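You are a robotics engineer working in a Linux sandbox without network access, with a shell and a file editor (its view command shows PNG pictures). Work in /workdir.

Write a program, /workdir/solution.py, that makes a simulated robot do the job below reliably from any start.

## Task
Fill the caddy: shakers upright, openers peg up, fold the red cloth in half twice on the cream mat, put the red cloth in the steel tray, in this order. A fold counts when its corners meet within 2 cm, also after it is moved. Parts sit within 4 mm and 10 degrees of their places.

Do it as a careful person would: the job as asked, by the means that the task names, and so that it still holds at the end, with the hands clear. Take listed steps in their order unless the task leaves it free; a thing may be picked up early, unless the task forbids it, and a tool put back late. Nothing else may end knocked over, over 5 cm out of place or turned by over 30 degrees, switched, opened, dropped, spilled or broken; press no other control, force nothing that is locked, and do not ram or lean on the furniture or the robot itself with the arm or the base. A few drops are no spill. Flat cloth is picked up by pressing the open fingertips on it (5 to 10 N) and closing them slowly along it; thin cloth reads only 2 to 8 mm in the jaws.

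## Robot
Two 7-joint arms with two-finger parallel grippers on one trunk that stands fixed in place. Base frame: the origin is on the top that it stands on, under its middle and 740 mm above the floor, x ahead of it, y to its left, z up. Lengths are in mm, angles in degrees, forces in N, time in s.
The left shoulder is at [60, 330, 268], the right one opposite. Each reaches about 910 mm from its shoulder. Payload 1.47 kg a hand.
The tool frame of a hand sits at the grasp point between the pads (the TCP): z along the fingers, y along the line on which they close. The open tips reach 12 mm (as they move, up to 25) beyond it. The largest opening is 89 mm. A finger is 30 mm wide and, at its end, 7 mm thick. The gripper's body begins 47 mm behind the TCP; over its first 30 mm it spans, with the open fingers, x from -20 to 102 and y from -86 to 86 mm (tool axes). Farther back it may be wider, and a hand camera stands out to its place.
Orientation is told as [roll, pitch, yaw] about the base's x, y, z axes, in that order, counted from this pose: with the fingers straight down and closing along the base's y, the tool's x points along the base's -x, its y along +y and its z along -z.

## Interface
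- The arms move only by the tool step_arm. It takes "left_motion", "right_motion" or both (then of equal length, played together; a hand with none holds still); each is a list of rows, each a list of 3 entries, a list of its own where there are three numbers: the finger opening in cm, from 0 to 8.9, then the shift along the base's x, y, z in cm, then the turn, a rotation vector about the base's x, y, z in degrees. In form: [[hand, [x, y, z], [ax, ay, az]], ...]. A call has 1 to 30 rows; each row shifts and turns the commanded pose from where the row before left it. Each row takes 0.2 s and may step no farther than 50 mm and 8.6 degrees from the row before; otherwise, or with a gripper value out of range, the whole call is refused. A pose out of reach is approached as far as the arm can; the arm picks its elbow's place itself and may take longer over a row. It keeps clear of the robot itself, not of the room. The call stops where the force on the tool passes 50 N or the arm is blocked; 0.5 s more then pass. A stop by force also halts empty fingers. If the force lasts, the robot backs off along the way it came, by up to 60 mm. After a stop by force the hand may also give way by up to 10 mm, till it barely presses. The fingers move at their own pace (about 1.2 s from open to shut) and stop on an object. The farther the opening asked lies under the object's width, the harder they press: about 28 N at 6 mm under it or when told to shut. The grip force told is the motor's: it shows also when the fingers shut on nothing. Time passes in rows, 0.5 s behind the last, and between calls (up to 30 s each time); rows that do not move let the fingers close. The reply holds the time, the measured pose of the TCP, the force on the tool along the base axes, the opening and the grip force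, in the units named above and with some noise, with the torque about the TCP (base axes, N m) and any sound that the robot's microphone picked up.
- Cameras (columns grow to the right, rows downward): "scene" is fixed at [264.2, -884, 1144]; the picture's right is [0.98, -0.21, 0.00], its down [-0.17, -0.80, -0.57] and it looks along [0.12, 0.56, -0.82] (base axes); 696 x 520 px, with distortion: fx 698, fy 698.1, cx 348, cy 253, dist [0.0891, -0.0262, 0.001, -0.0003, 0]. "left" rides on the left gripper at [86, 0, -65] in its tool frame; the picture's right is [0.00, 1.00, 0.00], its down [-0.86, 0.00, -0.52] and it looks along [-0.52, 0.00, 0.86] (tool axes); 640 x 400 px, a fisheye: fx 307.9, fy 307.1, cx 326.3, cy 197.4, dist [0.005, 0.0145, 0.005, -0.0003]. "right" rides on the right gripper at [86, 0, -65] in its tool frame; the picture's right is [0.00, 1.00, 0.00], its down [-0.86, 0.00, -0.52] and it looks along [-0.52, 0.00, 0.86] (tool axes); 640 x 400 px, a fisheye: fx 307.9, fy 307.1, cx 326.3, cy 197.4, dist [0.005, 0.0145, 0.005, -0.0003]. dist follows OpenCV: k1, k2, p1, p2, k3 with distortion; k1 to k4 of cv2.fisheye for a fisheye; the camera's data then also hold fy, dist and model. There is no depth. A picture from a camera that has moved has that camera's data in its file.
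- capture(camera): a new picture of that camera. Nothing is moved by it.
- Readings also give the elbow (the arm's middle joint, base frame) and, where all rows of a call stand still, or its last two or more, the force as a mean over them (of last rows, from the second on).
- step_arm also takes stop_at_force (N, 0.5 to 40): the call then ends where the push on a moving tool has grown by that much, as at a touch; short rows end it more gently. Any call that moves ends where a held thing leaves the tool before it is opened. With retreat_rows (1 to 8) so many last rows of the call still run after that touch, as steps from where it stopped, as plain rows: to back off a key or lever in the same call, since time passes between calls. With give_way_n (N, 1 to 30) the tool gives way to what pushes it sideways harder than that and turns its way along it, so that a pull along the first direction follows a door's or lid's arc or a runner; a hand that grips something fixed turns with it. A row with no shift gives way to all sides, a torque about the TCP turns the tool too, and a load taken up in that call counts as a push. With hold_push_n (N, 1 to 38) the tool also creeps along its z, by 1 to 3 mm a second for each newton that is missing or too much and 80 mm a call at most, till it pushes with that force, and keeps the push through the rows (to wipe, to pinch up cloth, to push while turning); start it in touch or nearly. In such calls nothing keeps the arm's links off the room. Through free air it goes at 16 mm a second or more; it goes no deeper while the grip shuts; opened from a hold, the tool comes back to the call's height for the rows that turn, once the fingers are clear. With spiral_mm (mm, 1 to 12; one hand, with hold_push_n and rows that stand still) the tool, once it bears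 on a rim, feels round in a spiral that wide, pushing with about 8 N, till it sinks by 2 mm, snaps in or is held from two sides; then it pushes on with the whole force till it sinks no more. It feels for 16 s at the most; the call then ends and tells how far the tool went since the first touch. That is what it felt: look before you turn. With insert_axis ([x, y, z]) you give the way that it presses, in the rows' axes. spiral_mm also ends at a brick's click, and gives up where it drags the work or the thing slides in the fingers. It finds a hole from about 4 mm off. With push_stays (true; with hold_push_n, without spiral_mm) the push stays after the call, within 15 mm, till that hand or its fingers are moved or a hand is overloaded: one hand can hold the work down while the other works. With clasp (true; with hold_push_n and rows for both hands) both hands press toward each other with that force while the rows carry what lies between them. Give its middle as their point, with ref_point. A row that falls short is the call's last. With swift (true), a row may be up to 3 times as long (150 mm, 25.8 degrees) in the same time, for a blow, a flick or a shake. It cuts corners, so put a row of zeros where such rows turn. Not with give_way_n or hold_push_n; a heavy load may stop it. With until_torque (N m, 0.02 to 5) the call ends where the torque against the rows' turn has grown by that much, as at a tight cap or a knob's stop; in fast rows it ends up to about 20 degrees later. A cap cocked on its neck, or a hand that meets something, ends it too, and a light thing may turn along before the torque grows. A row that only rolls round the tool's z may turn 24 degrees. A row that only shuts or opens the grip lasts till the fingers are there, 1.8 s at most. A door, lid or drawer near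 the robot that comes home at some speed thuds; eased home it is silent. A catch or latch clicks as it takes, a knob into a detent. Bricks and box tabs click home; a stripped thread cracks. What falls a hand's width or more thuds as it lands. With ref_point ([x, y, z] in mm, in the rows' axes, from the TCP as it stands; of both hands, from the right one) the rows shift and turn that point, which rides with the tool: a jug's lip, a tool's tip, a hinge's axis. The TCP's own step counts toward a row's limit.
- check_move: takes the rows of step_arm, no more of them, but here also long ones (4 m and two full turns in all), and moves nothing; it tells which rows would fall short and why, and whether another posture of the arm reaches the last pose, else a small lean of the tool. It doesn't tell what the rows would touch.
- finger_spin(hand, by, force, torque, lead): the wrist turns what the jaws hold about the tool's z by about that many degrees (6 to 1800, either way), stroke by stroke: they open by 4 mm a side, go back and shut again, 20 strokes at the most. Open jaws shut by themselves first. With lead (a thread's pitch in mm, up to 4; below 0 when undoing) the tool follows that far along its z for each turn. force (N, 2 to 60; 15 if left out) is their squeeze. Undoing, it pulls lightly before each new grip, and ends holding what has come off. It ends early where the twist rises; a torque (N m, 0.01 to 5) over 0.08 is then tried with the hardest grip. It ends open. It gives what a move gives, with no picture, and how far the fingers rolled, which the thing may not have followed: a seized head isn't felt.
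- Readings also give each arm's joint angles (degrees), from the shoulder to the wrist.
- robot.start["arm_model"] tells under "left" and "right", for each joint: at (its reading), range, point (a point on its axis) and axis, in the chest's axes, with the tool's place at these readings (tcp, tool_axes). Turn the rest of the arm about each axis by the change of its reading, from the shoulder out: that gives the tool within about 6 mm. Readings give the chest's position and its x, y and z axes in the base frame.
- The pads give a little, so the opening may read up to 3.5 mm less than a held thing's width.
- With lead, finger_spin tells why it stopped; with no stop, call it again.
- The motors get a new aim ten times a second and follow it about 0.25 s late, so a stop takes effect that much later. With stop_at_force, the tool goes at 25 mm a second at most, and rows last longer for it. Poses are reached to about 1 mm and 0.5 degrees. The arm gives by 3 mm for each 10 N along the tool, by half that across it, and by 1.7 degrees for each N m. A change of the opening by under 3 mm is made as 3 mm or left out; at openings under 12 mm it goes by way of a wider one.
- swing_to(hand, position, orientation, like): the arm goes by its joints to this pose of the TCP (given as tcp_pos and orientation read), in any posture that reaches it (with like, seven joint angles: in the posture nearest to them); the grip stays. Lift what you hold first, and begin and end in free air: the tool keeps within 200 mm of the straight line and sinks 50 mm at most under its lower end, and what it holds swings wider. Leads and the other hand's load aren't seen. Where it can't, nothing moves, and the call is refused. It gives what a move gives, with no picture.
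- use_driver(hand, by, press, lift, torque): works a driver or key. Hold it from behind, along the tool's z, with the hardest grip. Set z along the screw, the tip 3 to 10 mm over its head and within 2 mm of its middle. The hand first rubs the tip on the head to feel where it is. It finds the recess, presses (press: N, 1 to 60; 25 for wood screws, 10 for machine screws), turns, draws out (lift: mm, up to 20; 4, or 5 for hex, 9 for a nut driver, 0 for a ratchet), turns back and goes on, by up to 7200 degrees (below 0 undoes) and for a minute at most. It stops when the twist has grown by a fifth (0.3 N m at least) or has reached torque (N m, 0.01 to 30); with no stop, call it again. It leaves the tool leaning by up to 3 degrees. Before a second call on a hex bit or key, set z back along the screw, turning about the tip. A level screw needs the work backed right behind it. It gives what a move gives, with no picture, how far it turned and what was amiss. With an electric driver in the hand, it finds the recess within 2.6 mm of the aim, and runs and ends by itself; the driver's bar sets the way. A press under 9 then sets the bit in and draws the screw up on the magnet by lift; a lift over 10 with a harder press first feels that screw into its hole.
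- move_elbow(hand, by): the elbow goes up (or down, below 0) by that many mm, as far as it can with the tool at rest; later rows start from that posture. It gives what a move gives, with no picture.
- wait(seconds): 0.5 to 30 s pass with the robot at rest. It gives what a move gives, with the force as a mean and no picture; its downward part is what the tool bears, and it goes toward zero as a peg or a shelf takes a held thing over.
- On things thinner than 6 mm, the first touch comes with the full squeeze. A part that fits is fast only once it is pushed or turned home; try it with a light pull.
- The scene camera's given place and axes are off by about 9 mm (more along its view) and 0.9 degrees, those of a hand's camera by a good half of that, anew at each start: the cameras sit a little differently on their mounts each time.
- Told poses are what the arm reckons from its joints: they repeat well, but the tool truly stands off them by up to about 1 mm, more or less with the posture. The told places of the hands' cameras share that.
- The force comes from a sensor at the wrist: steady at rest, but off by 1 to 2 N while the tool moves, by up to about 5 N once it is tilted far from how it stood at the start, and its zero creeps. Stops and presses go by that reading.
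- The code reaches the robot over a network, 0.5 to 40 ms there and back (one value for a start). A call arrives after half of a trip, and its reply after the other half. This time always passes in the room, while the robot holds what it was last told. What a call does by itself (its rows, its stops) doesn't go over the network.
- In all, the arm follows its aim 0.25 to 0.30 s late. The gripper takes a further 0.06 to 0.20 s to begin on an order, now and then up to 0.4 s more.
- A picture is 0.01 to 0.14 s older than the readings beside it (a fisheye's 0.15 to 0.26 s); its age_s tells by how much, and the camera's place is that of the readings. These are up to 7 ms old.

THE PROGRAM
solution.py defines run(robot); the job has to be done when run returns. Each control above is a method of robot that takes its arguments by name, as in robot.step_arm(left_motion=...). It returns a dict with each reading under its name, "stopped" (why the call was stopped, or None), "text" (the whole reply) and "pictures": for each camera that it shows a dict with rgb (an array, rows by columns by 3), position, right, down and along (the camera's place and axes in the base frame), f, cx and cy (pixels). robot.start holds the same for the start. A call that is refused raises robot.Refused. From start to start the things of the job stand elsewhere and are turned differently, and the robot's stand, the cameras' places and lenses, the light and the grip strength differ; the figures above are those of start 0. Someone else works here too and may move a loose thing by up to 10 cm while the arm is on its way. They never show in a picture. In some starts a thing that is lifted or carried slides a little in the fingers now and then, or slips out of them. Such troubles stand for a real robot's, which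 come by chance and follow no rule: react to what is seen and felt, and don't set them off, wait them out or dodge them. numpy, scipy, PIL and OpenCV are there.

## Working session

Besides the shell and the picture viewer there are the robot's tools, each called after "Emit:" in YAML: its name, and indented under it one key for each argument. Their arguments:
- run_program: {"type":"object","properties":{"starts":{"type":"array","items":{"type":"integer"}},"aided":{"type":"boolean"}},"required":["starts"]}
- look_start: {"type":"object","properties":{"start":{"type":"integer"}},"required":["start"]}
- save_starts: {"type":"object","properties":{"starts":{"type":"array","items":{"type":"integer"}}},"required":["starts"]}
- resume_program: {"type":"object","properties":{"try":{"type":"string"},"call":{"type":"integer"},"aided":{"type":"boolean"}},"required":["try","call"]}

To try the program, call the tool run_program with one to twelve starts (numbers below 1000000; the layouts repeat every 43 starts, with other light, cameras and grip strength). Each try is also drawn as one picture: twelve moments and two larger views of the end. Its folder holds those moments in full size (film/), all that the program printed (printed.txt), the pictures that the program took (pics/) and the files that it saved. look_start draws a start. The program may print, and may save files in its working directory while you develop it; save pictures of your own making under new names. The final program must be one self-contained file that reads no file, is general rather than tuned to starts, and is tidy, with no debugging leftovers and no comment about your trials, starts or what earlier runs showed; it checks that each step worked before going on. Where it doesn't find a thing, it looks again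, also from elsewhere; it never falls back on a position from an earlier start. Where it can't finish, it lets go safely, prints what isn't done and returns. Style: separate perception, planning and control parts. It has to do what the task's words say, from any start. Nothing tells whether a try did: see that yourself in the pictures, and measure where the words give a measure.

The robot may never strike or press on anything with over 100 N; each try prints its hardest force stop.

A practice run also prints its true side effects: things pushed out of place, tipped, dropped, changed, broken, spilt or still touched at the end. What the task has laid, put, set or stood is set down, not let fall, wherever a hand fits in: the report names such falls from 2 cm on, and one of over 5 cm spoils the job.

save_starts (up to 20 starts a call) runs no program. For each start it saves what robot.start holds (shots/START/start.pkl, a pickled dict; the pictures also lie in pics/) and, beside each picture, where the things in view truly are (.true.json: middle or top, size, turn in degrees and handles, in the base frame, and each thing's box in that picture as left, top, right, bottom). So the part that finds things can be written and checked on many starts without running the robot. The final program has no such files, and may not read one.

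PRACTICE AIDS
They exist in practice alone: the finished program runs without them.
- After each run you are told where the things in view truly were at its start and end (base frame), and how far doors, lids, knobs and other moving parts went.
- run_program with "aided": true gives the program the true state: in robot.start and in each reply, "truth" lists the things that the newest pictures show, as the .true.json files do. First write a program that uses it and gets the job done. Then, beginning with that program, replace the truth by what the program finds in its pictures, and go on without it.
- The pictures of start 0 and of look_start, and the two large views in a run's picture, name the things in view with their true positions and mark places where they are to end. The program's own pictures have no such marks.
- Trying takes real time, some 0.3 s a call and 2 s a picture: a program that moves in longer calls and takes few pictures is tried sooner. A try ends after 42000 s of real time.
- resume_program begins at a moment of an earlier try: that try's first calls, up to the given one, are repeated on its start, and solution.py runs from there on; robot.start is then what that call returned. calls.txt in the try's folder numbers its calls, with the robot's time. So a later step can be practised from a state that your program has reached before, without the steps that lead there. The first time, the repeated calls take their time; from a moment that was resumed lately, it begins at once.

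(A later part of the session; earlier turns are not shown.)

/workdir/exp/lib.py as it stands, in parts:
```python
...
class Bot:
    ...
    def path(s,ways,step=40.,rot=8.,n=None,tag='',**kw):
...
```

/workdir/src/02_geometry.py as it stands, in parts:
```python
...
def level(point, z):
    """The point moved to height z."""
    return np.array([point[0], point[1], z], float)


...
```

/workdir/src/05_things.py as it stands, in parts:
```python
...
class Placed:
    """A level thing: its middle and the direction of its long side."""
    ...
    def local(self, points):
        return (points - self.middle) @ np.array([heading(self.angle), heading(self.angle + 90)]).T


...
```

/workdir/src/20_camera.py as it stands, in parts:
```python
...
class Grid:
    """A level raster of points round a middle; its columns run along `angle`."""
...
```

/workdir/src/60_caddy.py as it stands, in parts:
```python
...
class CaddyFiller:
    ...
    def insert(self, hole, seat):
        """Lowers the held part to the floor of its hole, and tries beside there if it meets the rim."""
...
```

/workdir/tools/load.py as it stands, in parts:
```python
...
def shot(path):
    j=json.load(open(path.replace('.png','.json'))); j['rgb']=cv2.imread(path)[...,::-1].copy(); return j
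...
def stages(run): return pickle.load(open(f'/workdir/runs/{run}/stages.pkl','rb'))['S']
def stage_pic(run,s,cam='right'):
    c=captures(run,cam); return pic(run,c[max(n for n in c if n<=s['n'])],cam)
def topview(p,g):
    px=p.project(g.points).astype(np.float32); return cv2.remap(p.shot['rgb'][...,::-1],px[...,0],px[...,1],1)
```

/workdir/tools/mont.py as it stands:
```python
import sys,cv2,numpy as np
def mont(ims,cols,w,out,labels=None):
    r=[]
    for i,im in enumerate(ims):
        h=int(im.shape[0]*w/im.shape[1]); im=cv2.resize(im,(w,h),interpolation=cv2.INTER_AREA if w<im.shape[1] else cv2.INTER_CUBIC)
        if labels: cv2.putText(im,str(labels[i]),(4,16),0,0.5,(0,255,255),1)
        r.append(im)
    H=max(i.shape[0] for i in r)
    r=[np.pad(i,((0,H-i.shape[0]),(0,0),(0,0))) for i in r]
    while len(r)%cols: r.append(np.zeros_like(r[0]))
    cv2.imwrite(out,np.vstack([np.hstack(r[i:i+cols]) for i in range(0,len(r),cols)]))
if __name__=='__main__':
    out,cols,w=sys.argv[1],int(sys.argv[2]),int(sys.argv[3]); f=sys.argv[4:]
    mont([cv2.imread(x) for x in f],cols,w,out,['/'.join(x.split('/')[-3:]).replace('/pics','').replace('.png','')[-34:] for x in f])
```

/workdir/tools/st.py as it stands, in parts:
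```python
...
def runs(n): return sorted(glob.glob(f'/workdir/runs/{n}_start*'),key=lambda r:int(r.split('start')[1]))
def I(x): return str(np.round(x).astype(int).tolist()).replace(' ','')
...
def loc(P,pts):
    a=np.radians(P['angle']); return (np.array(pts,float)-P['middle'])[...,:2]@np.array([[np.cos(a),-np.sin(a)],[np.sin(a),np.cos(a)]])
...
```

```bash
cd /workdir; cat src/50_scout.py src/60_caddy.py src/35_plan.py; cat tools/load.py tools/st.py tools/hem.py tools/v.sh tools/ed.py; ls runs | tail -30
```

```text
# ---------------------------------------------------------------- control: looking

PARK = Pose(np.array([280.0, 290.0, 330.0]), 300.0)          # of the left hand
# The place of the right hand's camera and the hand's yaw for the first views of the table.
OVERVIEWS = (((350.0, -250.0, 420.0), 180.0), ((300.0, -250.0, 400.0), 90.0))
# What it looks at when these do not show everything.
SEARCH_TARGETS = ((450, -330, 0), (200, -230, 0), (300, -480, 0), (420, -30, 0), (200, 50, 0), (550, -180, 0))


class Scout:
    """Looks with the right hand's camera and keeps `room` up to date."""

    def __init__(self, rig):
        self.rig = rig
        self.arm = rig.arms["right"]
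        self.room = Room()
        self.mount = np.zeros(6)
        self.table = None

    def shoot(self):
        return self.rig.robot.capture(camera="right")["pictures"]["right"]

    def look(self):
        return Picture(self.shoot(), self.mount, self.table)

    def look_at(self, target, distance, yaws=range(0, 360, 15), aims=(0, 15)):
        """A picture of the target from the best pose that the hand can get to."""
        start, joints = self.rig.pose("right"), self.rig.joints("right")
        for pose, posture in plan_looks(self.arm, self.room, target, distance, yaws, aims)[:12]:
            if plan_travel(self.arm, self.room, start, joints, pose, self.rig.opening["right"]) is not None:
                self.rig.travel("right", self.room, pose, posture)
                return self.look()
        raise Failure("there is no place to look from")

    def park_left(self):
        start = self.rig.pose("left")
        raised = start.at_height(max(start.point[2], PARK.point[2]))
        self.rig.move({"left": [raised, replace(raised, point=PARK.point, yaw=raised.yaw + 60)]})
        self.rig.swing("left", PARK, self.rig.arms["left"].postures([PARK])[0][0])

    def unwind(self):
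        """Turns the right hand away from the end of its wrist's range."""
        start = self.rig.pose("right")
        turn = self.arm.sense * np.clip(self.rig.joints("right")[6], -80, 80)
        self.rig.move({"right": [replace(start, yaw=start.yaw + turn)]})

    def overviews(self):
        shots = []
        for place, yaw in OVERVIEWS:
            pose = Pose(np.zeros(3), yaw, CAMERA_LEAN).carrying(CAMERA, np.array(place))
            (posture,), _ = self.arm.postures([pose])
            self.rig.travel("right", self.room, self.arm.wound(pose, posture), posture)
            shots.append(self.shoot())
        return shots

    def search(self, pictures, find, what, first_targets=()):
        """What find(pictures) gives, with pictures from elsewhere added until it gives something."""
        for target in (*first_targets, *SEARCH_TARGETS):
            if (found := find(pictures)) is not None:
                return found
            try:
                pictures.append(self.look_at(np.array(target, float), 380.0))
            except Failure as failure:
                print(f"A look was left out: {failure}")
        if (found := find(pictures)) is None:
            raise Failure(f"{what} was not found")
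        return found

    def survey(self):
        """Finds the mat, calibrates the camera on the cloth and then finds everything else."""
        self.park_left()
        self.unwind()
        shots = self.overviews()
        self.table = table_colour(shots)
        pictures = [Picture(shot, self.mount, self.table) for shot in shots]
        self.find_surroundings(pictures)
        middle = self.room.mat.middle
        azimuth = bearing(middle - self.arm.shoulder)
        for distance, turn in ((240.0, 60), (380.0, 150), (240.0, 240)):
            pictures.append(self.look_at(middle, distance, yaws=azimuth + turn + np.array([0, -15, 15, -30, 30])))
        self.mount = calibrate_mount([picture.shot for picture in pictures[-3:]], shots, self.table, middle)
        pictures = [Picture(picture.shot, self.mount, self.table) for picture in pictures]
        self.find_surroundings(pictures)
        self.find_parts(pictures)

    def find_surroundings(self, pictures):
        room = self.room
        room.mat = self.search(pictures, lambda seen: find_sheet(seen, ["cream", "cloth"], MAT_SIZE, MAT_TOP), "the mat")
        room.wall = find_wall(pictures, room.mat)
        room.tray = self.search(pictures, lambda seen: find_sheet(seen, ["steel"], TRAY_SIZE, TRAY_RIM - 2), "the tray")

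    def find_parts(self, pictures):
        """Finds the caddy and the parts that are not in it yet."""
        room = self.room
        room.caddy = self.search(pictures, lambda seen: find_caddy(seen, room.filled), "the caddy")
        wanted = [kind for hole, (kind, _, _) in enumerate(HOLES) if hole not in room.filled]
        loose = []
        for kind in dict.fromkeys(wanted):
            def enough(seen):
                parts = find_parts(seen, kind, room.floor)
                return parts[:wanted.count(kind)] if len(parts) >= wanted.count(kind) else None

            loose += self.search(pictures, enough, f"the {kind.name}")
        room.loose = tuple(loose)

    def check_caddy(self):
        """Looks into the caddy and notes which of its holes are filled."""
        room = self.room
        picture = self.look_at(room.caddy.middle, 270.0, yaws=room.caddy.angle + np.arange(0, 360, 30))
        fitted, share = fit_caddy([picture], room.caddy, room.filled)
        guesses = [fitted] if share > 0.6 else [room.caddy, fitted, find_caddy([picture], room.filled) or fitted]
        room.caddy = max(guesses, key=lambda caddy: len(filled_holes(picture, caddy)))
        room.filled = filled_holes(picture, room.caddy)
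        print("  check", round(share, 2), sorted(room.filled))
        return picture

    def find_parts_anew(self):
        """Looks for the caddy and the parts again, first where the hand is."""
        pictures = []
        try:
            pictures.append(self.look_at(level(self.rig.pose("right").point, 0), 300.0))
        except Failure as failure:
            print(f"A look was left out: {failure}")
        pictures += [Picture(shot, self.mount, self.table) for shot in self.overviews()]
        self.room.caddy = self.search(pictures, lambda seen: find_caddy(seen, self.room.filled), "the caddy")
        self.find_parts([*pictures, self.check_caddy()])


# ---------------------------------------------------------------- control: filling the caddy

RIGHT = ("right",)
DEPTH = CADDY_TOP - CADDY_FLOOR
# Where the hole is felt for, along and across the hand: a part may have slid in the fingers.
PROBES = ((0, 0), (2, 0), (-2, 0), (4, 0), (-4, 0), (0, 1.6), (0, -1.6), (6, 0), (-6, 0))


class CaddyFiller:
    """Puts the shakers and then the openers into their holes with the right hand."""

    def __init__(self, rig, scout):
        self.rig, self.scout, self.room, self.arm = rig, scout, scout.room, rig.arms["right"]
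        self.load = None        # the held part, in the tool frame
        self.missed = None      # the part that last seemed gone at the look just before the grip

    def fill(self):
        for attempt in range(14):
            try:
                if attempt:
                    self.rig.rise("right", HOVER)
                    self.scout.find_parts_anew()
                while len(self.room.filled) < len(HOLES):
                    self.move_part()
                self.scout.check_caddy()
                if len(self.room.filled) == len(HOLES):
                    return
                print("! A part is not in its hole: looking for it.")
            except Failure as failure:
                print(f"! Looking again, because {failure}.")
        raise Failure("not every part got into its hole")

    def move_part(self):
        hole, part, goal, transfer = self.approach()
        self.take(part, transfer.grip)
        try:
            if goal.in_caddy:
                self.insert(hole, transfer.seat)
                self.room.filled |= {hole}
            else:
                self.set_down(transfer.seat.carrying(self.load.foot, goal.foot))
                self.room.loose += (goal,)
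        except Failure:
            if self.holds():
                self.put_back(transfer.grip)
            raise
        finally:
            self.release()

    def choose(self):
        """The next hole, its part, where that goes now and how. Shakers come before openers."""
        goals = {hole: seated(self.room.caddy, hole) for hole in range(len(HOLES)) if hole not in self.room.filled}
        holes = sorted(goals, key=lambda hole: np.linalg.norm(goals[hole].foot - self.arm.shoulder))
        for openers in (False, True):
            jobs = [(hole, part) for hole in holes for part in self.room.loose
                    if part.kind is goals[hole].kind and (part.kind is OPENER) == openers]
            for hole, part in jobs:
                if (transfer := plan_transfer(self.arm, self.room, part, goals[hole])) is not None:
                    return hole, part, goals[hole], transfer
            for hole, part in jobs:
                if (shunt := plan_shunt(self.arm, self.room, part, goals[hole])) is not None:
                    return hole, part, *shunt
        raise Failure(f"the hand cannot get at the {goals[holes[0]].kind.name}")

    def approach(self):
        """Brings the open hand over the next part and measures it from there."""
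        for _ in range(4):
            hole, part, goal, transfer = self.choose()
            self.rig.travel("right", self.room, transfer.grip.at_height(HOVER), transfer.joints, transfer.opening)
            seen = self.measure(part)
            print("  seen", part.kind.name, part.foot.round(1), seen and (seen.foot.round(1), round(float(bearing(seen.axis) - bearing(part.axis)), 1)))
            if seen is None:
                break
            self.room.loose = (*self.room.without(part).loose, seen)
            turn = wrap(bearing(seen.axis) - bearing(part.axis))
            if np.linalg.norm(seen.middle - part.middle) < 8 and abs(turn) < 12:
                grip = grip_on(seen, transfer.grip.yaw + turn, transfer.grip.tilt)
                return hole, seen, goal, replace(transfer, grip=grip)
        raise Failure(f"the {part.kind.name} is not where it was")

    def measure(self, part):
        """Measures a part from here and, if a glare spoils that, from beside here."""
        hover = self.rig.pose("right")
        asides = [hover.moved(heading(hover.yaw + turn) * 60) for turn in (90, -90, 0, 180)]
        pictures = [self.scout.look()]
        seen = measure_part(pictures, part)
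        for pose in [pose for pose in asides if passable(self.arm, self.room, self.rig.joints("right"), straight(
                hover, pose), self.rig.opening["right"], 10.0) is not None][:2]:
            if seen is None:
                self.rig.move({"right": [pose]}, still=1)
                pictures.append(self.scout.look())
                seen = measure_part(pictures, part)
        return seen

    def holds(self):
        return self.load is not None and -4.5 < self.rig.width("right") - 2 * self.load.kind.radius < 2.5

    def take(self, part, grip):
        rig = self.rig
        rig.move({"right": [grip.at_height(HOVER), grip.moved(UP * (45 if part.upright else 25))]}, still=1)
        seen, score = fit_part([self.scout.look()], part, (4.0, 2.0))
        print("  again", round(score, 2), (seen.middle - part.middle).round(1))
        found_again = self.missed is not None and np.linalg.norm(self.missed.middle - part.middle) < 4
        if not found_again and (score < 0.25 or np.linalg.norm(seen.middle - part.middle) > 9):
            self.missed = part
            raise Failure(f"the {part.kind.name} has moved")
        if rig.feel("right", [grip, grip], 9.0):
            raise Failure(f"the fingers met something on the way to the {part.kind.name}")
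        rig.grip(RIGHT, 2 * part.kind.radius - 8)
        self.load = part.held_in(rig.pose("right"))
        if not self.holds():
            self.release()
            raise Failure(f"the {part.kind.name} is not between the fingers")
        self.room.loose = self.room.without(part).loose

    def carry(self, plan_way, seat):
        room = replace(self.room, allowance=1.5)
        way = plan_way(self.arm, room, self.load, self.rig.pose("right"), self.rig.joints("right"), seat)
        if way is None:
            raise Failure(f"there is no clear way for the {self.load.kind.name}")
        self.rig.move({"right": way}, still=2)
        if not self.holds():
            raise Failure(f"the {self.load.kind.name} slipped out of the fingers")

    def sight(self, hole, seat):
        """Carries the part to where its hole is in view, and tells the seat as measured from there."""
        room = self.room
        for _ in range(3):
            seat = seat.carrying(self.load.foot, seated(room.caddy, hole).foot)
            self.carry(plan_sighting, seat)
            pictures, held = [self.scout.look()], [self.load.carried_by(self.rig.pose("right"))]
            caddy, share = fit_caddy(pictures, room.caddy, room.filled, held)
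            print("  caddy", caddy.middle.round(1), round(caddy.angle, 1), "share", round(share, 2), "shift", (seated(caddy, hole).foot - seated(room.caddy, hole).foot).round(1))
            if share > 0.55:
                room.caddy = caddy
                return seat.carrying(self.load.foot, seated(caddy, hole).foot)
            if (caddy := find_caddy(pictures, room.filled, held)) is None:
                break
            seat, room.caddy = replace(seat, yaw=seat.yaw + wrap(caddy.angle - room.caddy.angle)), caddy
        raise Failure("the caddy is not where it was")

    def insert(self, hole, seat):
        """Lowers the held part to the floor of its hole, and tries beside there if it meets the rim."""
        rig = self.rig
        seat = self.sight(hole, seat)
        self.carry(plan_lowering, seat)
        for along, across in PROBES:
            aim = seat.moved(heading(seat.yaw) * along + heading(seat.yaw + 90) * across)
            rig.move({"right": [aim.at_height(rig.pose("right").point[2])]})
            if self.sinks(aim) or self.sinks(aim):
                print("  inserted", hole, (rig.pose("right").point - seat.point).round(1))
                return
            print("! rim", hole, along, across, (rig.pose("right").point - seat.point).round(1))
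            rig.move({"right": [rig.pose("right").moved(UP * 6)]})
        raise Failure(f"the {self.load.kind.name} does not go into its hole")

    def sinks(self, seat):
        """Lowers the held part until it meets something; tells whether that is the floor of its hole."""
        heights = [*np.arange(DEPTH + 8, DEPTH - 5, -1.7), *np.arange(DEPTH - 8, 3, -4.0), *np.arange(3, -6, -2.0)]
        now = self.rig.pose("right").point[2] - seat.point[2]
        self.rig.feel("right", [seat.moved(UP * height) for height in heights if height < now], 4.0)
        if not self.holds():
            raise Failure(f"the {self.load.kind.name} slipped out of the fingers")
< truncated lines 294-326 >
...e usable poses as (cost, pose, joints), with tight places and strained postures last."""
    joints, slack = arm.postures(poses, swing)
    gaps = clearances(arm, room, poses, joints, opening)
    strain = np.maximum(25 - slack, 0) / 8 + np.maximum(20 - abs(joints[:, 5]), 0) / 5 + abs(swing) / 25
    costs = np.array(costs) + strain + abs(joints[:, 4]) / 60 + abs(joints[:, 6]) / 200 + np.maximum(16 - gaps, 0) / 3
    return [(costs[i], arm.wound(poses[i], joints[i]), joints[i]) for i in np.argsort(costs)
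            if slack[i] > 4 and gaps[i] >= least_gap]


def passable(arm, room, joints, way, opening, least_gap=1.0):
    """The posture at the end of a way that the arm can follow without touching anything, or None."""
    path = arm.follow(joints, way)
    if len(path) == len(way) and clearances(arm, room, way, path, opening).min() >= least_gap:
        return path[-1]
    return None


def plan_travel(arm, room, start, joints, goal, opening):
    """A way through the free air to a pose: up, round the shoulder and down. None if there is none."""
    for rise in (0, 60, 130):
        ends = [pose.at_height(max(pose.point[2], HOVER + rise)) for pose in (start, goal)]
        way = straight(start, ends[0]) + arm.arc(*ends) + straight(ends[1], goal)
        postures, slack = arm.postures(way)
        if passable(arm, room, joints, way, opening) is not None or (
                slack.min() > 2 and abs(np.diff(postures, axis=0)).max() < 60
                and clearances(arm, room, way, postures, opening).min() >= 1.0):
            return way
    return None


def plan_looks(arm, room, target, distance, yaws, aims):
    """Poses from which the camera sees the target, best from straight above. By the aims it may
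    look past the target, which brings that out of the way of the fingers."""
    poses, costs = [], []
    for yaw, lean in itertools.product(yaws, (0, 15, 30, 45)):
        place = target + distance * (np.cos(np.radians(lean)) * UP - np.sin(np.radians(lean)) * heading(yaw))
        for aim in aims:
            pose = Pose(place, yaw, CAMERA_LEAN - lean - aim).carrying(CAMERA, place)
            if pose.point[2] >= HOVER - 25:
                poses.append(pose)
                costs.append(lean / 12 + aim / 40)
    return [choice[1:] for choice in ranked(arm, room, poses, WIDEST, costs, 15.0)] if poses else []


@dataclass(frozen=True)
class Transfer:
    """How a part gets to its goal. `joints` is the posture over the grip."""
    grip: Pose
    joints: np.ndarray
    opening: float
    seat: Pose           # with the part at its goal


def grip_on(part, yaw, tilt):
    """The pose that grips an upright part by its upper half, or a lying one near its head."""
    kind, reach = part.kind, tip_reach(2 * part.kind.radius)
    pose = Pose(part.foot, yaw, tilt)
    if part.upright:
        return pose.carrying(UP * (reach - 13), part.foot + UP * (kind.length - 21))
    # The fingers' lowest corner ends under the part's axis, and the corner nearest to its foot
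    # far enough from the foot to stay above the caddy.
    corners = np.array([[x, 0.0, reach] for x in (-FINGER_HALF_WIDTH, FINGER_HALF_WIDTH)]) @ pose.axes.T
    along = CADDY_TOP - CADDY_FLOOR + 1.5 - (corners @ part.axis).min()
    return pose.moved(part.axis * along - UP * (min(kind.radius - 2, 12.0) + corners[:, 2].min()))


def grip_choices(part, goal):
    """Ways to hold a part, as (cost, tilt and yaws at the grip, tilt and yaws at the goal)."""
    any_yaw, angle = np.arange(0, 360, 10), bearing(part.axis)
    if part.upright:
        return [(abs(tilt) / 12, tilt, any_yaw, tilt, any_yaw) for tilt in (0, -12, -22, -32, 15)]
    if goal.upright:
        return ([(abs(tilt + 25) / 10, tilt, [angle + 180], tilt + 90, any_yaw) for tilt in (-15, -20, -25, -30)]
                + [(3.0, tilt, [angle], tilt - 90, any_yaw) for tilt in (55, 62)])
    return [(abs(tilt) / 12, tilt, [angle + turn], tilt, [bearing(goal.axis) + turn])
            for tilt in (0, -20, -30, 20, 40, 55) for turn in (0, 180)]


def plan_carry(arm, room, load, start, joints, goal):
    """The lowest clear way on which the hand brings its load to a pose, and the posture there; or None."""
    for rise in (0, 20, 45, 75, 110):
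        ends = [pose.at_height(max(start.point[2], goal.point[2]) + rise) for pose in (start, goal)]
        across = arm.arc(*ends)
        if room.gaps(placed_balls([ends[0], *across], part_balls(load))).min() >= ENTRY - 3:
            way = straight(start, ends[0], 25.0) + across + straight(ends[1], goal, 25.0)
            path = arm.follow(joints, way)
            if len(path) < len(way):
                break
            if clearances(arm, room, way, path, 2 * load.kind.radius).min() >= 1.0:
                return way, path[-1]
    return None


def entry_of(seat):
    return seat.moved(UP * (CADDY_TOP - CADDY_FLOOR + ENTRY))


def sightings(arm, room, load, seat):
    """Poses near a seat from which the camera sees the load's hole past the load, the best first."""
    rim = ring(level(seat.to_base(load.foot), CADDY_TOP), load.kind.radius + 5, 8)
    poses, costs = [], []
    shifts = np.arange(-120.0, 121.0, 20.0)
    for x, y, rise in itertools.product(shifts, shifts, (0.0, 54.0)):
        pose = entry_of(seat).moved([x, y, rise])
        eye, held = pose.to_base(CAMERA), load.carried_by(pose)
        right, down, along = ((rim - eye) @ pose.axes @ CAMERA_AXES).T
        if ((abs(right) < 0.8 * along).all() and (abs(down / along + 0.2) < 0.4).all()
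                and not hidden(eye, rim, [held, *room.seated]).any() and room.gaps(part_balls(held)) > ENTRY - 3):
            poses.append(pose)
            costs.append(np.linalg.norm((rim.mean(axis=0) - eye)[:2]) / 20 + np.hypot(x, y) / 80 + rise / 25
                         + max(25 - room.inland(held.foot), 0) / 20)
    found = [choice for swing in SWINGS if poses
             for choice in ranked(arm, room, poses, 2 * load.kind.radius, costs, swing=swing)[:2]]
    return [pose for _, pose, _ in sorted(found, key=lambda choice: choice[0]) if abs(pose.yaw - seat.yaw) < 1]


def plan_sighting(arm, room, load, start, joints, seat):
    """The way to a sighting from which the hand gets on to the seat, or None."""
    for pose in sightings(arm, room, load, seat)[:3]:
        there = plan_carry(arm, room, load, start, joints, pose)
        if there is not None and plan_lowering(arm, room, load, pose, there[1], seat) is not None:
            return there[0]
    return None


def plan_lowering(arm, room, load, start, joints, seat):
    """The way to just over a seat to which the hand can then go straight down, or None."""
    way, posture = plan_carry(arm, room, load, start, joints, entry_of(seat)) or (None, None)
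    if way is None or passable(arm, room, posture, straight(way[-1], seat), 2 * load.kind.radius) is None:
        return None
    return way


def plan_seats(arm, room, goal, foot, tilt, yaws):
    """Poses, as (cost, pose), that hold a part at its goal; `foot` is its foot in the tool frame."""
    turn = room.caddy.angle if goal.upright else 0.0
    seats = [Pose(goal.foot, yaw + turn, tilt).carrying(foot, goal.foot) for yaw in yaws]
    found = {}
    for swing in SWINGS:
        for cost, seat, _ in ranked(arm, room, seats, 2 * goal.kind.radius + 10, [0] * len(seats), swing=swing):
            found.setdefault(round(seat.yaw), (cost, seat))
    return sorted(found.values(), key=lambda choice: choice[0])[:10]


def plan_grips(arm, room, part, tilt, yaws):
    """Grips to which the open hand can go straight down, as (cost, transfer without a seat, posture at the grip)."""
    opening = 2 * part.kind.radius + (24 if part.upright else 10)
    grips = [grip_on(part, yaw, tilt) for yaw in yaws]
    for swing in WIDE_SWINGS:
        for cost, grip, _ in ranked(arm, room, grips, opening, [0] * len(grips), swing=swing)[:6]:
            hover = grip.at_height(HOVER)
            (joints,), (slack,) = arm.postures([hover], swing)
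            if slack > 4 and abs(arm.wound(hover, joints).yaw - hover.yaw) < 1:
                lowered = passable(arm, room, joints, [hover, *straight(hover, grip, 25.0)], opening)
                if lowered is not None:
                    yield cost + max(12 - abs(lowered[5]), 0) / 3, Transfer(grip, joints, opening, None), lowered


def plan_transfer(arm, room, part, goal):
    """The best way to bring a part to a goal in the caddy or on the table, or None."""
    others = room.without(part)
    plan_way = plan_sighting if goal.in_caddy else plan_lowering
    pairs = []
    for cost, tilt, yaws, seat_tilt, seat_yaws in grip_choices(part, goal):
        starts = list(itertools.islice(plan_grips(arm, others, part, tilt, yaws), 6))
        if starts:
            ends = plan_seats(arm, others, goal, starts[0][1].grip.to_tool(part.foot), seat_tilt, seat_yaws)
            pairs += [(cost + a + b + abs(start.grip.yaw - seat.yaw) / 150, replace(start, seat=seat), posture)
                      for (a, start, posture), (b, seat) in itertools.product(starts, ends)]
    for _, transfer, posture in sorted(pairs, key=lambda pair: pair[0])[:40]:
        if plan_way(arm, others, part.held_in(transfer.grip), transfer.grip, posture, transfer.seat) is not None:
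            return transfer
    return None


def plan_shunt(arm, room, part, goal):
    """A way to move an awkward part to a free place from which it can reach its goal, or None."""
    others = room.without(part)
    if not any(next(plan_grips(arm, others, part, tilt, yaws), None) for _, tilt, yaws, *_ in grip_choices(part, part)):
        return None
    moved = []
    for place in Grid(room.caddy.at(0), (500, 500), 35.0, room.caddy.angle).points.reshape(-1, 3):
        away = heading(bearing(place - arm.shoulder))
        moved.append(Part(part.kind, level(place, 0), UP) if part.upright else
                     Part(part.kind, level(place, part.kind.radius) - away * part.kind.length / 2, away))
    moved.sort(key=lambda there: np.linalg.norm(there.middle - part.middle) / 3
               + abs(np.linalg.norm(level(there.middle - arm.shoulder, 0)) - 360))
    for there in itertools.islice(filter(others.bare, moved), 10):
        transfer = plan_transfer(arm, room, part, there)
        if transfer is not None and plan_transfer(arm, others, there, goal) is not None:
            return there, transfer
    return None
import sys,glob,json,pickle,cv2,numpy as np,os
G={}
exec(''.join(open(f).read() for f in sorted(glob.glob('/workdir/src/*.py'))),G)
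def shot(path):
    j=json.load(open(path.replace('.png','.json'))); j['rgb']=cv2.imread(path)[...,::-1].copy(); return j
def pic(run,n,cam='right'):
    m,t=pickle.load(open(f'/workdir/runs/{run}/mount.pkl','rb')); return G['Picture'](shot(f'/workdir/runs/{run}/pics/{int(n):03d}_{cam}.png'),m,t)
def pics(run,cam='right'): return sorted(int(os.path.basename(f)[:3]) for f in glob.glob(f'/workdir/runs/{run}/pics/*_{cam}.png'))[1:]
globals().update({k:v for k,v in G.items() if not k.startswith('__')})
def captures(run,cam='right'):
    """spy call number -> picture number"""
    ns=[n for n,name,kw,r in pickle.load(open(f'/workdir/runs/{run}/log.pkl','rb')) if name=='capture' and kw['camera']==cam]
    return dict(zip(ns,pics(run,cam)))
def stages(run): return pickle.load(open(f'/workdir/runs/{run}/stages.pkl','rb'))['S']
def stage_pic(run,s,cam='right'):
    c=captures(run,cam); return pic(run,c[max(n for n in c if n<=s['n'])],cam)
def topview(p,g):
    px=p.project(g.points).astype(np.float32); return cv2.remap(p.shot['rgb'][...,::-1],px[...,0],px[...,1],1)
import sys,glob,pickle,numpy as np,itertools
def runs(n): return sorted(glob.glob(f'/workdir/runs/{n}_start*'),key=lambda r:int(r.split('start')[1]))
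def I(x): return str(np.round(x).astype(int).tolist()).replace(' ','')
sp=lambda c:max(np.linalg.norm(a-b) for a,b in itertools.combinations(c,2))
def loc(P,pts):
    a=np.radians(P['angle']); return (np.array(pts,float)-P['middle'])[...,:2]@np.array([[np.cos(a),-np.sin(a)],[np.sin(a),np.cos(a)]])
if __name__=='__main__':
  for run in runs(sys.argv[1]):
    try: D=pickle.load(open(run+'/stages.pkl','rb'))
    except Exception: print(run,'-'); continue
    o=run.split('start')[1]+': '+' '.join(f'{k}={v}'.replace(' ','') for k,v in D['v'].items() if k!='start'); last=None; picks=0
    for s in D['S']:
        t=s['tag']
        if t=='lift': o+=f" w{s['w'][0]}/{s['w'][1]}"; picks+=1
        if t[0]!='m' or t=='m0' or 'c' not in s or not picks: continue
        c=s['c']; picks=0
        if t=='m1': o+=f" |1 L{I(c[0]-c[3])} R{I(c[1]-c[2])}"
        else:
            d=c-c[3]; o+=f" |2 *{sp(c):.0f}/{sp(np.c_[c,s['z']]):.0f}* 0{I(d[0])} 1{I(d[1])} 2{I(d[2])} z{I(s['z'])}"
            if c[3][1]<-100: o+=f" tray{I(loc(s['tray'],s['seen_cloth']))}"
    print(o)
import sys; sys.path.insert(0,'/workdir/tools')
from load import *
from st import runs,I,loc,sp
from mont import mont
ims=[];lab=[]
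for r in runs(sys.argv[1]):
    run=r.split('/')[-1]
    try: D=pickle.load(open(r+'/stages.pkl','rb'))
    except Exception: continue
    S=D['S']; folded=False
    for i,s in enumerate(S):
        if s['tag']=='m1': m1=s
        if s['tag']=='lift' and s['w'][1]<10 and any(x['tag']=='m1' for x in S[:i]):
            pre=S[i-1]; seen=loc(s['mat'],s['seen_cloth']); c=pre['c'] if 'c' in pre else m1['c']
            rel=lambda s:np.c_[s['c']-s['tips'][0],s['z']]
            o=f"{run[9:]} {D['v'].get('hem')} w{s['w'][0]}/{s['w'][1]} seen0: c1{I(c[1]-seen[0])} c2{I(c[2]-seen[0])} tip{I(pre['tips'][0]-seen[0])}"
            for x in S[i:i+3]:
                if x['tag'] in('lift','top','laid'): o+=f" |{x['tag']} 1{I(rel(x)[1])} 2{I(rel(x)[2])}"+(f" sl{I(x['c'][3]-c[3])}" if x['tag']!='laid' else f" 3{I(rel(x)[3][:2])}")
                if x['tag']=='top': o+=' aim'+(I(loc(x['mat'],x['seen'])-x['c'][3]-(seen[3]-c[3])) if x['seen'] is not None else 'None')
            print(o)
            p=stage_pic(run,s); ims.append(p.shot['rgb'][130:,170:490,::-1].copy()); lab.append(f"{run[9:]} {s['w'][0]}")
mont(ims,4,400,'/workdir/view/c.png',lab)
#!/bin/bash
# v.sh run from to [width]
sed 's/ j\[[^]]*\]//; s/ ([0-9]*s)//; s/step_arm/s/; s/swing_to {.*}/swing/; s/stop_at_force/saf/; s/stopped in row/row/; s/(right hand): //' runs/$1/out.txt | awk -v a=$2 -v b=$3 '/^#/{n=substr($1,2)+0} n>=a&&n<=b' | cut -c1-${4:-170}
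import os
def sub(f,old,new):
    f=next(p for p in (f'/workdir/src/{f}',f'/workdir/src/{f}.py',f'/workdir/{f}',f) if os.path.isfile(p))
    s=open(f).read(); assert s.count(old)==1,(f,s.count(old),old[:60]); open(f,'w').write(s.replace(old,new))
020_start30
020_start31
020_start32
020_start33
020_start37
020_start8
021_start0
021_start1
021_start11
021_start15
021_start16
021_start3
021_start30
021_start31
021_start32
021_start33
021_start37
021_start8
022_start0
022_start1
022_start12
022_start13
022_start14
022_start2
022_start22
022_start23
022_start4
022_start5
022_start7
022_start9
```

```bash
cd /workdir; python3 tools/st.py 022; grep -n "TRUE\|cloth \|moved" runs/022_start23/out.txt | head -20 | cut -c1-200; grep -n "TRUE\|cloth \|moved" runs/022_start13/out.txt | head -12 | cut -c1-200;  grep -n "TRUE\|cloth \|moved" runs/022_start9/out.txt | head -8 | cut -c1-200
```

```text
0: hem=(24,7,6,10) w2.9/3.2 |1 L[-10,2] R[-4,1] w2.1/2.1 |2 *110/111* 0[-30,-23] 1[-30,-32] 2[18,-109] z[5,8,10,6]
1: hem=(27,7,6,10) w2.7/2.7 |1 L[-8,4] R[-5,3]
2: hem=(24,5,6,10) w2.7/2.7 |1 L[-6,4] R[-3,4] w2.4/2.4 |2 *181/181* 0[-7,9] 1[-4,-1] 2[78,-151] z[7,16,16,5] w4.4/25.2 |2 *155/155* 0[-5,10] 1[-2,-1] 2[88,-114] z[7,16,13,5] tray[[-72,-99],[113,-87],[107,50],[-75,49]]
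4: hem=(24,7,6,10) w2.3/2.9 |1 L[-11,3] R[-5,1] w2.0/2.0 |2 *25/26* 0[-11,3] 1[-12,-9] 2[-10,-23] z[6,8,10,5] w3.6/24.8 |2 *29/30* 0[-8,4] 1[-12,-8] 2[-13,-26] z[7,8,10,5] tray[[-78,-54],[103,-86],[135,41],[-49,89]]
5: hem=(27,5,6,10)
7: hem=(27,7,6,10) w2.4/2.9 |1 L[-8,4] R[-6,4] w1.9/2.4 |2 *24/24* 0[-8,4] 1[-10,-8] 2[-7,-20] z[7,8,10,5] w3.5/25.3 |2 *25/26* 0[-4,1] 1[-12,-5] 2[-14,-21] z[7,8,10,5] tray[[-83,-36],[96,-82],[139,51],[-50,106]]
9: hem=(24,7,10,10) w2.9/2.9 |1 L[-11,3] R[-4,2] w2.0/2.3
12: hem=(27,7,10,10) w2.8/2.8 |1 L[-8,4] R[-4,4] w2.0/2.4
13: hem=(27,9,6,10) w2.8/2.8 |1 L[-6,27] R[-36,26]
14: hem=(24,9,6,10) w2.7/2.7 |1 L[-10,3] R[-3,2] w1.9/1.9 |2 *211/211* 0[-9,8] 1[-8,2] 2[100,-173] z[7,8,9,5] w4.9/25.1 |2 *196/196* 0[-8,8] 1[-7,3] 2[116,-144] z[7,8,16,5] tray[[-75,-102],[107,-86],[101,48],[-84,50]]
22: hem=(30,7,6,10)
23: hem=(30,5,6,10) w2.4/2.4 |1 L[-6,28] R[-37,27]
23:  cloth 1 [[-169.4, -148.0], [209.5, -144.9], [204.7, 138.1], [-179.1, 134.2]] [[378.9, 283.0], [383.8, 282.4]]
24:  TRUE m0 [[-182, 135, 5], [-176, -148, 6], [206, -146, 5], [202, 136, 5]] top 7.0
31:  moved? 0 13005
33:  TRUE pre [[-182, 135, 5], [-176, -148, 6], [206, -146, 5], [202, 136, 5]] top 7.0
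38:  TRUE lift [[-151, 148, 5], [-162, -135, 6], [172, -155, 5], [179, 128, 5]] top 50.0
42:  TRUE laid [[18, 170, 4], [-9, -111, 6], [28, -138, 5], [24, 143, 5]] top 29.0
53:  cloth 1 [[1.8, -110.4], [199.7, -142.5], [205.6, 145.2], [18.3, 168.1]] [[200.6, 287.8], [188.6, 278.9]]
54:  TRUE m1 [[16, 170, 4], [-9, -111, 6], [28, -138, 5], [22, 142, 5]] top 20.0
63:  moved? 1013 10992
64:! Trying again, because the cloth has moved.
84:  cloth 5 [[-4.7, -110.6], [197.8, -140.2], [204.0, 143.0], [18.9, 167.2]] [[204.6, 283.3], [186.7, 278.9]]
85:  TRUE m2 [[16, 170, 4], [-9, -111, 6], [28, -138, 5], [22, 142, 5]] top 20.0
95:  moved? 949 10888
96:! Trying again, because the cloth has moved.
116:  cloth 5 [[-7.1, -109.5], [198.2, -140.4], [204.1, 143.3], [19.5, 167.3]] [[207.7, 283.7], [186.2, 278.0]]
117:  TRUE m2 [[16, 170, 4], [-9, -111, 6], [28, -138, 5], [22, 142, 5]] top 20.0
127:  moved? 515 10302
128:! Trying again, because the cloth has moved.
139:  cloth 2 [[-2.1, -103.9], [198.8, -139.4], [206.3, 145.2], [18.8, 167.3]] [[204.1, 284.6], [188.8, 272.0]]
140:  TRUE m2 [[16, 170, 4], [-9, -111, 6], [28, -138, 5], [22, 142, 5]] top 20.0
23:  cloth 1 [[-179.6, -143.5], [204.3, -145.9], [201.8, 138.2], [-209.6, 159.0]] [[384.0, 284.1], [411.9, 304.0]]
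24:  TRUE m0 [[-183, 139, 5], [-179, -143, 6], [202, -145, 5], [200, 137, 5]] top 7.0
31:  moved? 615 12584
32:! Trying again, because the cloth has moved.
41:  cloth 3 [[-170.7, -143.2], [204.3, -143.9], [201.4, 137.4], [-179.3, 139.4]] [[374.9, 281.3], [380.8, 282.7]]
42:  TRUE m1 [[-183, 139, 5], [-179, -143, 6], [202, -145, 5], [200, 137, 5]] top 7.0
49:  moved? 0 12223
51:  TRUE pre [[-183, 139, 5], [-179, -143, 6], [202, -145, 5], [200, 137, 5]] top 7.0
58:  TRUE lift [[-150, 153, 5], [-165, -129, 6], [168, -154, 5], [176, 129, 5]] top 49.0
62:  TRUE laid [[13, 168, 4], [-10, -113, 6], [26, -140, 5], [18, 141, 5]] top 27.0
73:  cloth 1 [[-2.9, -112.9], [199.8, -140.8], [201.6, 142.3], [15.9, 168.3]] [[204.6, 283.0], [187.5, 281.9]]
74:  TRUE m1 [[13, 168, 4], [-10, -114, 6], [26, -140, 5], [18, 141, 5]] top 20.0
22:  cloth 1 [[-209.3, -125.6], [167.4, -148.6], [180.8, 133.9], [-202.5, 154.6]] [[377.4, 282.8], [383.8, 280.3]]
23:  TRUE m0 [[-203, 154, 5], [-212, -128, 6], [170, -147, 5], [180, 135, 5]] top 7.0
29:  moved? 0 12755
31:  TRUE pre [[-203, 154, 5], [-212, -128, 6], [170, -147, 5], [180, 135, 5]] top 7.0
36:  TRUE lift [[-172, 155, 5], [-186, -127, 6], [149, -145, 5], [156, 136, 5]] top 49.0
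40:  TRUE laid [[9, 156, 6], [6, -127, 8], [9, -129, 5], [20, 153, 5]] top 28.0
49:  cloth 1 [[7.0, -127.3], [198.2, -142.8], [204.8, 144.7], [11.3, 155.8]] [[191.8, 287.5], [193.8, 283.1]]
50:  TRUE m1 [[9, 156, 6], [6, -127, 8], [9, -129, 5], [20, 153, 5]] top 19.0
```

```bash
cd /workdir; tools/v.sh 022_start23 14 38 260; cat > /tmp/a.py <<'E'
import sys; sys.path.insert(0,'/workdir/tools')
from load import *
from mont import mont
ims=[];lab=[]
for run in ('022_start23','022_start13'):
    S=stages(run)
    for s in S:
        if s['tag'] in('m0','lift','laid') :
            p=stage_pic(run,s); ims.append(p.shot['rgb'][...,::-1].copy()); lab.append(run[4:]+s['tag'])
            if s['tag']=='laid': break
mont(ims,3,640,'/workdir/view/c.png',lab)
E
python3 /tmp/a.py
```

```text
#14 [32.1] swing r p[259.6, 6.8, 282.0] o[-0.2, 31.0, -120.7] F[0.0, 0.0, -0.1] w88.8 g0.1
#15 capture right
#16 [34.4] s8  r p[279.1, -24.0, 158.3] o[0.0, 16.2, -90.6] F[-0.1, -0.3, 0.1] w88.8 g0.0
#17 [35.5] swing r p[278.8, -24.0, 158.1] o[-0.1, 16.2, -90.6] F[-0.1, -0.2, -0.2] w88.8 g0.0
#18 capture right
#19 [52.5] s10  r p[313.1, -11.0, 416.2] o[0.1, 19.1, -60.0] F[-0.2, 0.0, 0.1] w88.8 g0.1
#20 [53.5] swing r p[313.0, -11.3, 416.4] o[0.0, 19.2, -60.0] F[0.0, -0.1, -0.1] w88.8 g0.0
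#21 capture right
  cloth 1 [[-169.4, -148.0], [209.5, -144.9], [204.7, 138.1], [-179.1, 134.2]] [[378.9, 283.0], [383.8, 282.4]]
  TRUE m0 [[-182, 135, 5], [-176, -148, 6], [206, -146, 5], [202, 136, 5]] top 7.0
#22 [77.0] s24  r p[432.8, -79.8, 178.9] o[0.1, 0.0, 136.4] F[-0.1, -0.2, 0.2] w47.7 g0.1
#23 [78.1] swing r p[432.8, -79.8, 178.9] o[0.1, 0.0, 136.4] F[0.0, -0.1, 0.0] w47.7 g0.0
#24 [81.1] s9  l p[177.2, 173.1, 180.4] o[0.2, 0.2, -84.9] F[0.1, 0.3, 0.3] w48.0 g0.0
#25 [82.2] swing l p[177.0, 172.8, 180.7] o[0.3, 0.2, -84.9] F[0.1, 0.5, 0.0] w48.0 g0.0
#26 [84.6] s8  l p[219.3, 131.3, 64.9] o[-0.1, 0.3, -43.3] F[-0.3, 0.0, -0.1] w48.0 g0.1 | r p[389.8, -37.2, 64.4] o[0.2, 0.0, 136.4] F[-0.5, 0.3, 0.3] w47.7 g0.0 j[24, 11, 18, 134, -6, 36, 89]
#27 capture right
  moved? 0 13005
#28 [86.2] s2  l p[219.4, 130.7, 35.1] o[0.1, -0.1, -43.8] F[-0.4, 0.3, -0.1] w48.0 g0.1 | r p[390.4, -37.5, 35.5] o[0.2, 0.0, 136.4] F[-0.3, 0.1, 0.1] w47.7 g0.1 j[25, 15, 16, 135, -8, 31, 91]
  TRUE pre [[-182, 135, 5], [-176, -148, 6], [206, -146, 5], [202, 136, 5]] top 7.0
#29 [97.9] s16 {'hold_push_n': 7.0} l p[220.3, 129.7, 30.6] o[-0.1, -0.4, -43.8] F[0.3, 0.5, 4.5] w4.0 g2.1 | r p[391.7, -35.7, 29.9] o[-0.6, 0.2, 136.6] F[0.3, 0.2, 5.5] w2.4 g19.8 j[25, 16, 16, 135, -9, 29, 92]
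#30 [98.8] s2  l p[220.4, 129.5, 30.4] o[-0.1, -0.5, -43.8] F[-1.3, 1.8, 14.5] w4.0 g1.9 | r p[391.7, -35.6, 29.9] o[-0.6, 0.2, 136.6] F[0.7, 0.4, 5.3] w2.4 g20.0 j[25, 16, 16, 135, -9, 29, 92]
#31 [99.9] s3  l p[219.1, 130.3, 60.2] o[-0.1, -0.2, -43.7] F[0.1, 0.2, 0.4] w2.4 g19.7 | r p[390.3, -37.0, 59.3] o[-0.3, 0.2, 136.6] F[-0.4, -0.2, 0.1] w2.4 g20.2 j[24, 12, 17, 135, -6, 34, 90]
#32 capture right
  TRUE lift [[-151, 148, 5], [-162, -135, 6], [172, -155, 5], [179, 128, 5]] top 50.0
#33 [104.1] s18  l p[318.0, 250.2, 46.4] o[-15.0, -0.2, -44.7] F[0.1, 0.0, 0.0] w2.4 g20.2 | r p[484.2, 77.8, 45.3] o[15.0, -0.1, 135.0] F[0.0, 0.4, 0.3] w2.4 g19.4 j[33, 48, 16, 76, -12, 72, 96]
#34 [105.0] s2  l p[331.2, 263.6, 38.2] o[-14.9, -0.2, -45.3] F[-0.5, -0.7, 0.9] w2.4 g19.7 | r p[497.6, 90.8, 38.6] o[15.0, -0.1, 135.0] F[-0.2, 0.5, 0.3] w2.4 g19.5 j[35, 53, 15, 68, -12, 75, 95]
#35 capture right
  TRUE laid [[18, 170, 4], [-9, -111, 6], [28, -138, 5], [24, 143, 5]] top 29.0
#36 [106.2] s1  l p[331.0, 263.6, 38.1] o[-14.9, -0.2, -45.3] F[-0.4, -0.2, -0.1] w24.3 g0.0 | r p[497.4, 90.7, 38.2] o[15.0, -0.1, 135.0] F[-0.1, 0.1, 0.4] w24.3 g0.0 j[35, 53, 15, 68, -12, 75, 95]
#37 [107.3] s3  l p[348.1, 281.6, 58.0] o[-15.1, 0.2, -44.8] F[0.2, 0.2, -0.2] w24.3 g0.1 | r p[515.1, 109.5, 57.3] o[15.1, -0.1, 135.0] F[0.2, 0.0, 0.3] w24.3 g0.2 j[37, 60, 14, 54, -12, 83, 94]
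#38 [108.6] s3  l p[343.8, 276.3, 145.9] o[0.1, -0.1, -45.3] F[-0.2, -0.2, -0.1] w24.3 g0.1 | r p[511.5, 104.8, 145.9] o[0.2, 0.3, 135.0] F[0.0, 0.0, 0.3] w24.3 g0.1 j[32, 36, 16, 82, -11, 64, 95]
```

View /workdir/view/c.png

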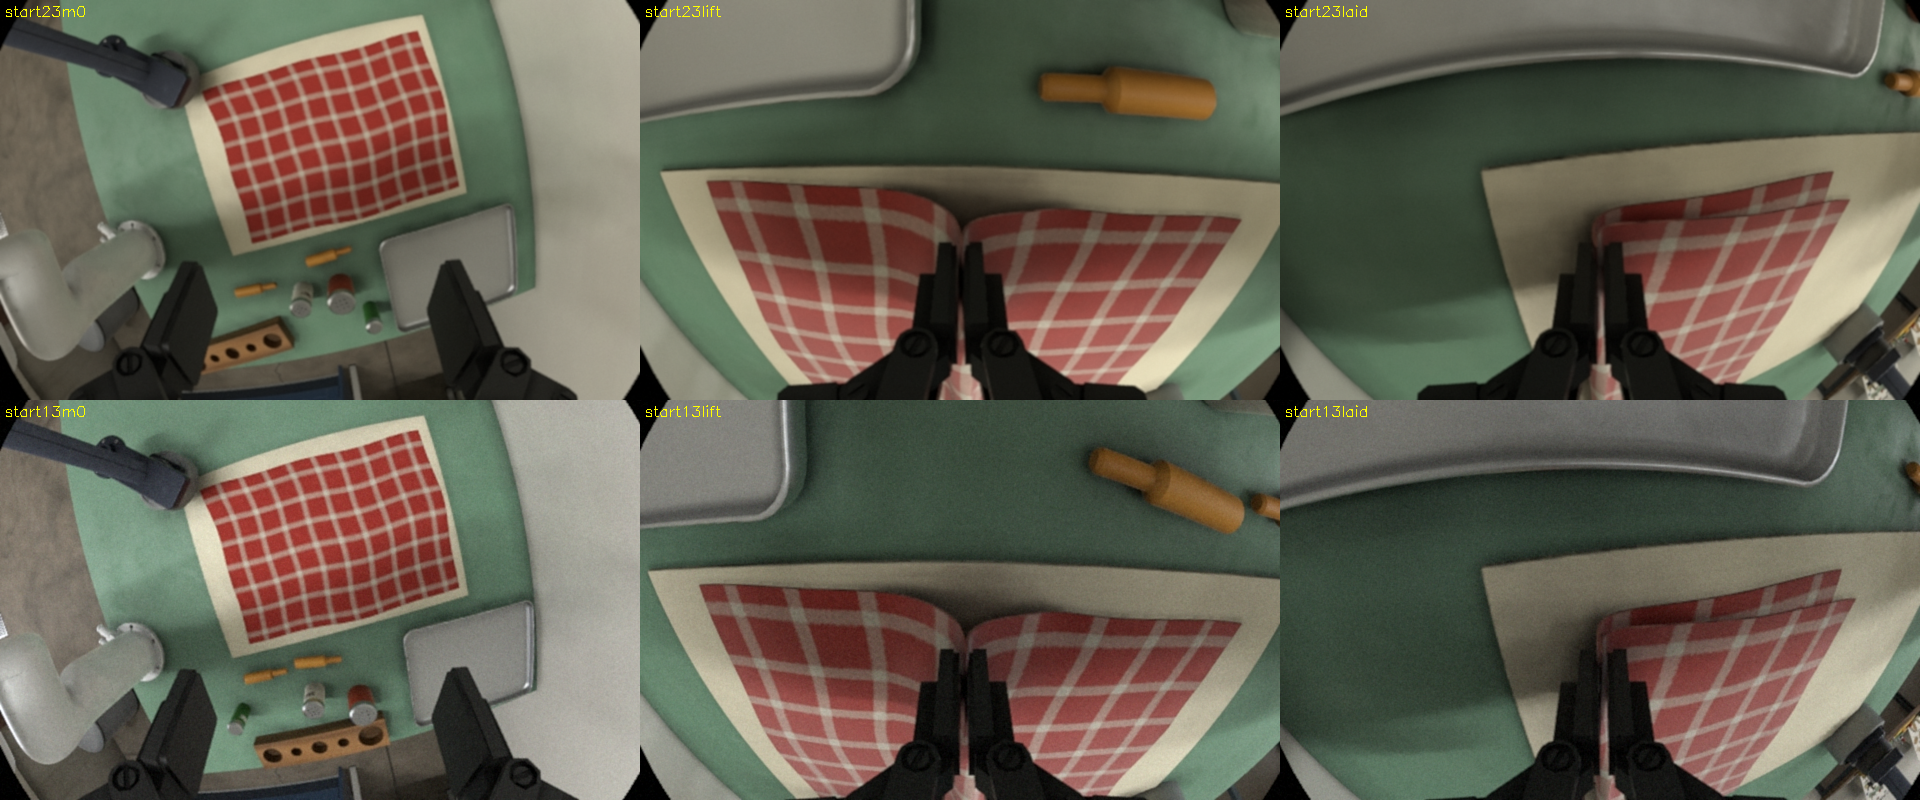

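```bash
cd /workdir; cat > /tmp/a.py <<'E'
import sys; sys.path.insert(0,'/workdir/tools')
from load import *
from st import runs,I,loc
from mont import mont
ims=[];lab=[]
for r in runs('022'):
    run=r.split('/')[-1]
    try: S=stages(run)
    except Exception: continue
    pre=next((s for s in S if s['tag']=='pre'),None)
    m=[s for s in S if s['tag'][0]=='m' and (pre is None or s['n']<pre['n'])][-1]
    seen=loc(m['mat'],m['seen_cloth']); c=m['c'][[1,2,3,0]]
    p=stage_pic(run,m); mat=Placed(**m['mat'])
    o=f"{run[9:]} err {np.round(seen-c,1).tolist()} cam {I(mat.local(p.position))} z{p.position[2]:.0f}"
    if pre: o+=f" tipR {pre['tips'][0][0]-c[:2,0].mean():.1f} tipL {pre['tips'][1][0]-c[2:,0].mean():.1f}"
    print(o)
    g=Grid(level(mat.middle,5.5),(480,380),1.0,mat.angle); im=topview(p,g)[::-1].copy(); ims.append(im); lab.append(run[9:])
mont(ims,4,480,'/workdir/view/c.png',lab)
E
python3 /tmp/a.py
```

```text
0 err [[-0.7, -1.0], [-0.3, -0.9], [1.3, 0.5], [-0.4, 0.5]] cam [0,-5] z493 tipR 0.5 tipL 4.9
1 err [[1.3, -2.5], [2.3, -0.4], [2.1, 0.5], [0.1, -0.3]] cam [0,0] z508 tipR 2.3 tipL 6.2
2 err [[-3.0, -2.2], [-5.8, -1.3], [-1.4, -0.2], [-2.8, -0.3]] cam [-3,-6] z509 tipR -4.8 tipL 2.6
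4 err [[-1.0, -0.1], [-1.1, -3.2], [1.6, -2.4], [2.0, 0.0]] cam [1,-3] z510 tipR -0.1 tipL 5.8
5 err [[3.2, 1.1], [0.6, 1.8], [0.1, 0.7], [1.5, -0.3]] cam [79,-105] z389
7 err [[-2.5, -2.5], [-1.1, -4.2], [1.5, -3.3], [0.2, -2.7]] cam [-3,1] z502 tipR -0.6 tipL 5.1
9 err [[2.5, 2.6], [-2.6, -2.0], [0.9, -0.9], [0.2, 0.7]] cam [-1,-1] z513 tipR 1.9 tipL 4.1
12 err [[-1.0, 0.3], [-3.7, -0.2], [-1.3, -1.0], [0.1, -0.9]] cam [-5,-2] z501 tipR -1.6 tipL 4.5
13 err [[8.8, 0.2], [1.9, 1.2], [1.3, 0.4], [3.8, 0.6]] cam [77,-97] z388 tipR 5.9 tipL 8.5
14 err [[-0.1, -0.1], [0.1, -0.5], [0.3, -0.1], [0.8, 0.6]] cam [4,-7] z511 tipR 1.1 tipL 6.0
22 err [[3.4, -2.0], [1.2, 3.6], [-1.8, 0.6], [0.1, -0.9]] cam [64,-97] z374
23 err [[6.8, -0.1], [3.1, 1.0], [3.1, 1.9], [2.6, -0.8]] cam [4,0] z511 tipR 5.2 tipL 8.6
```

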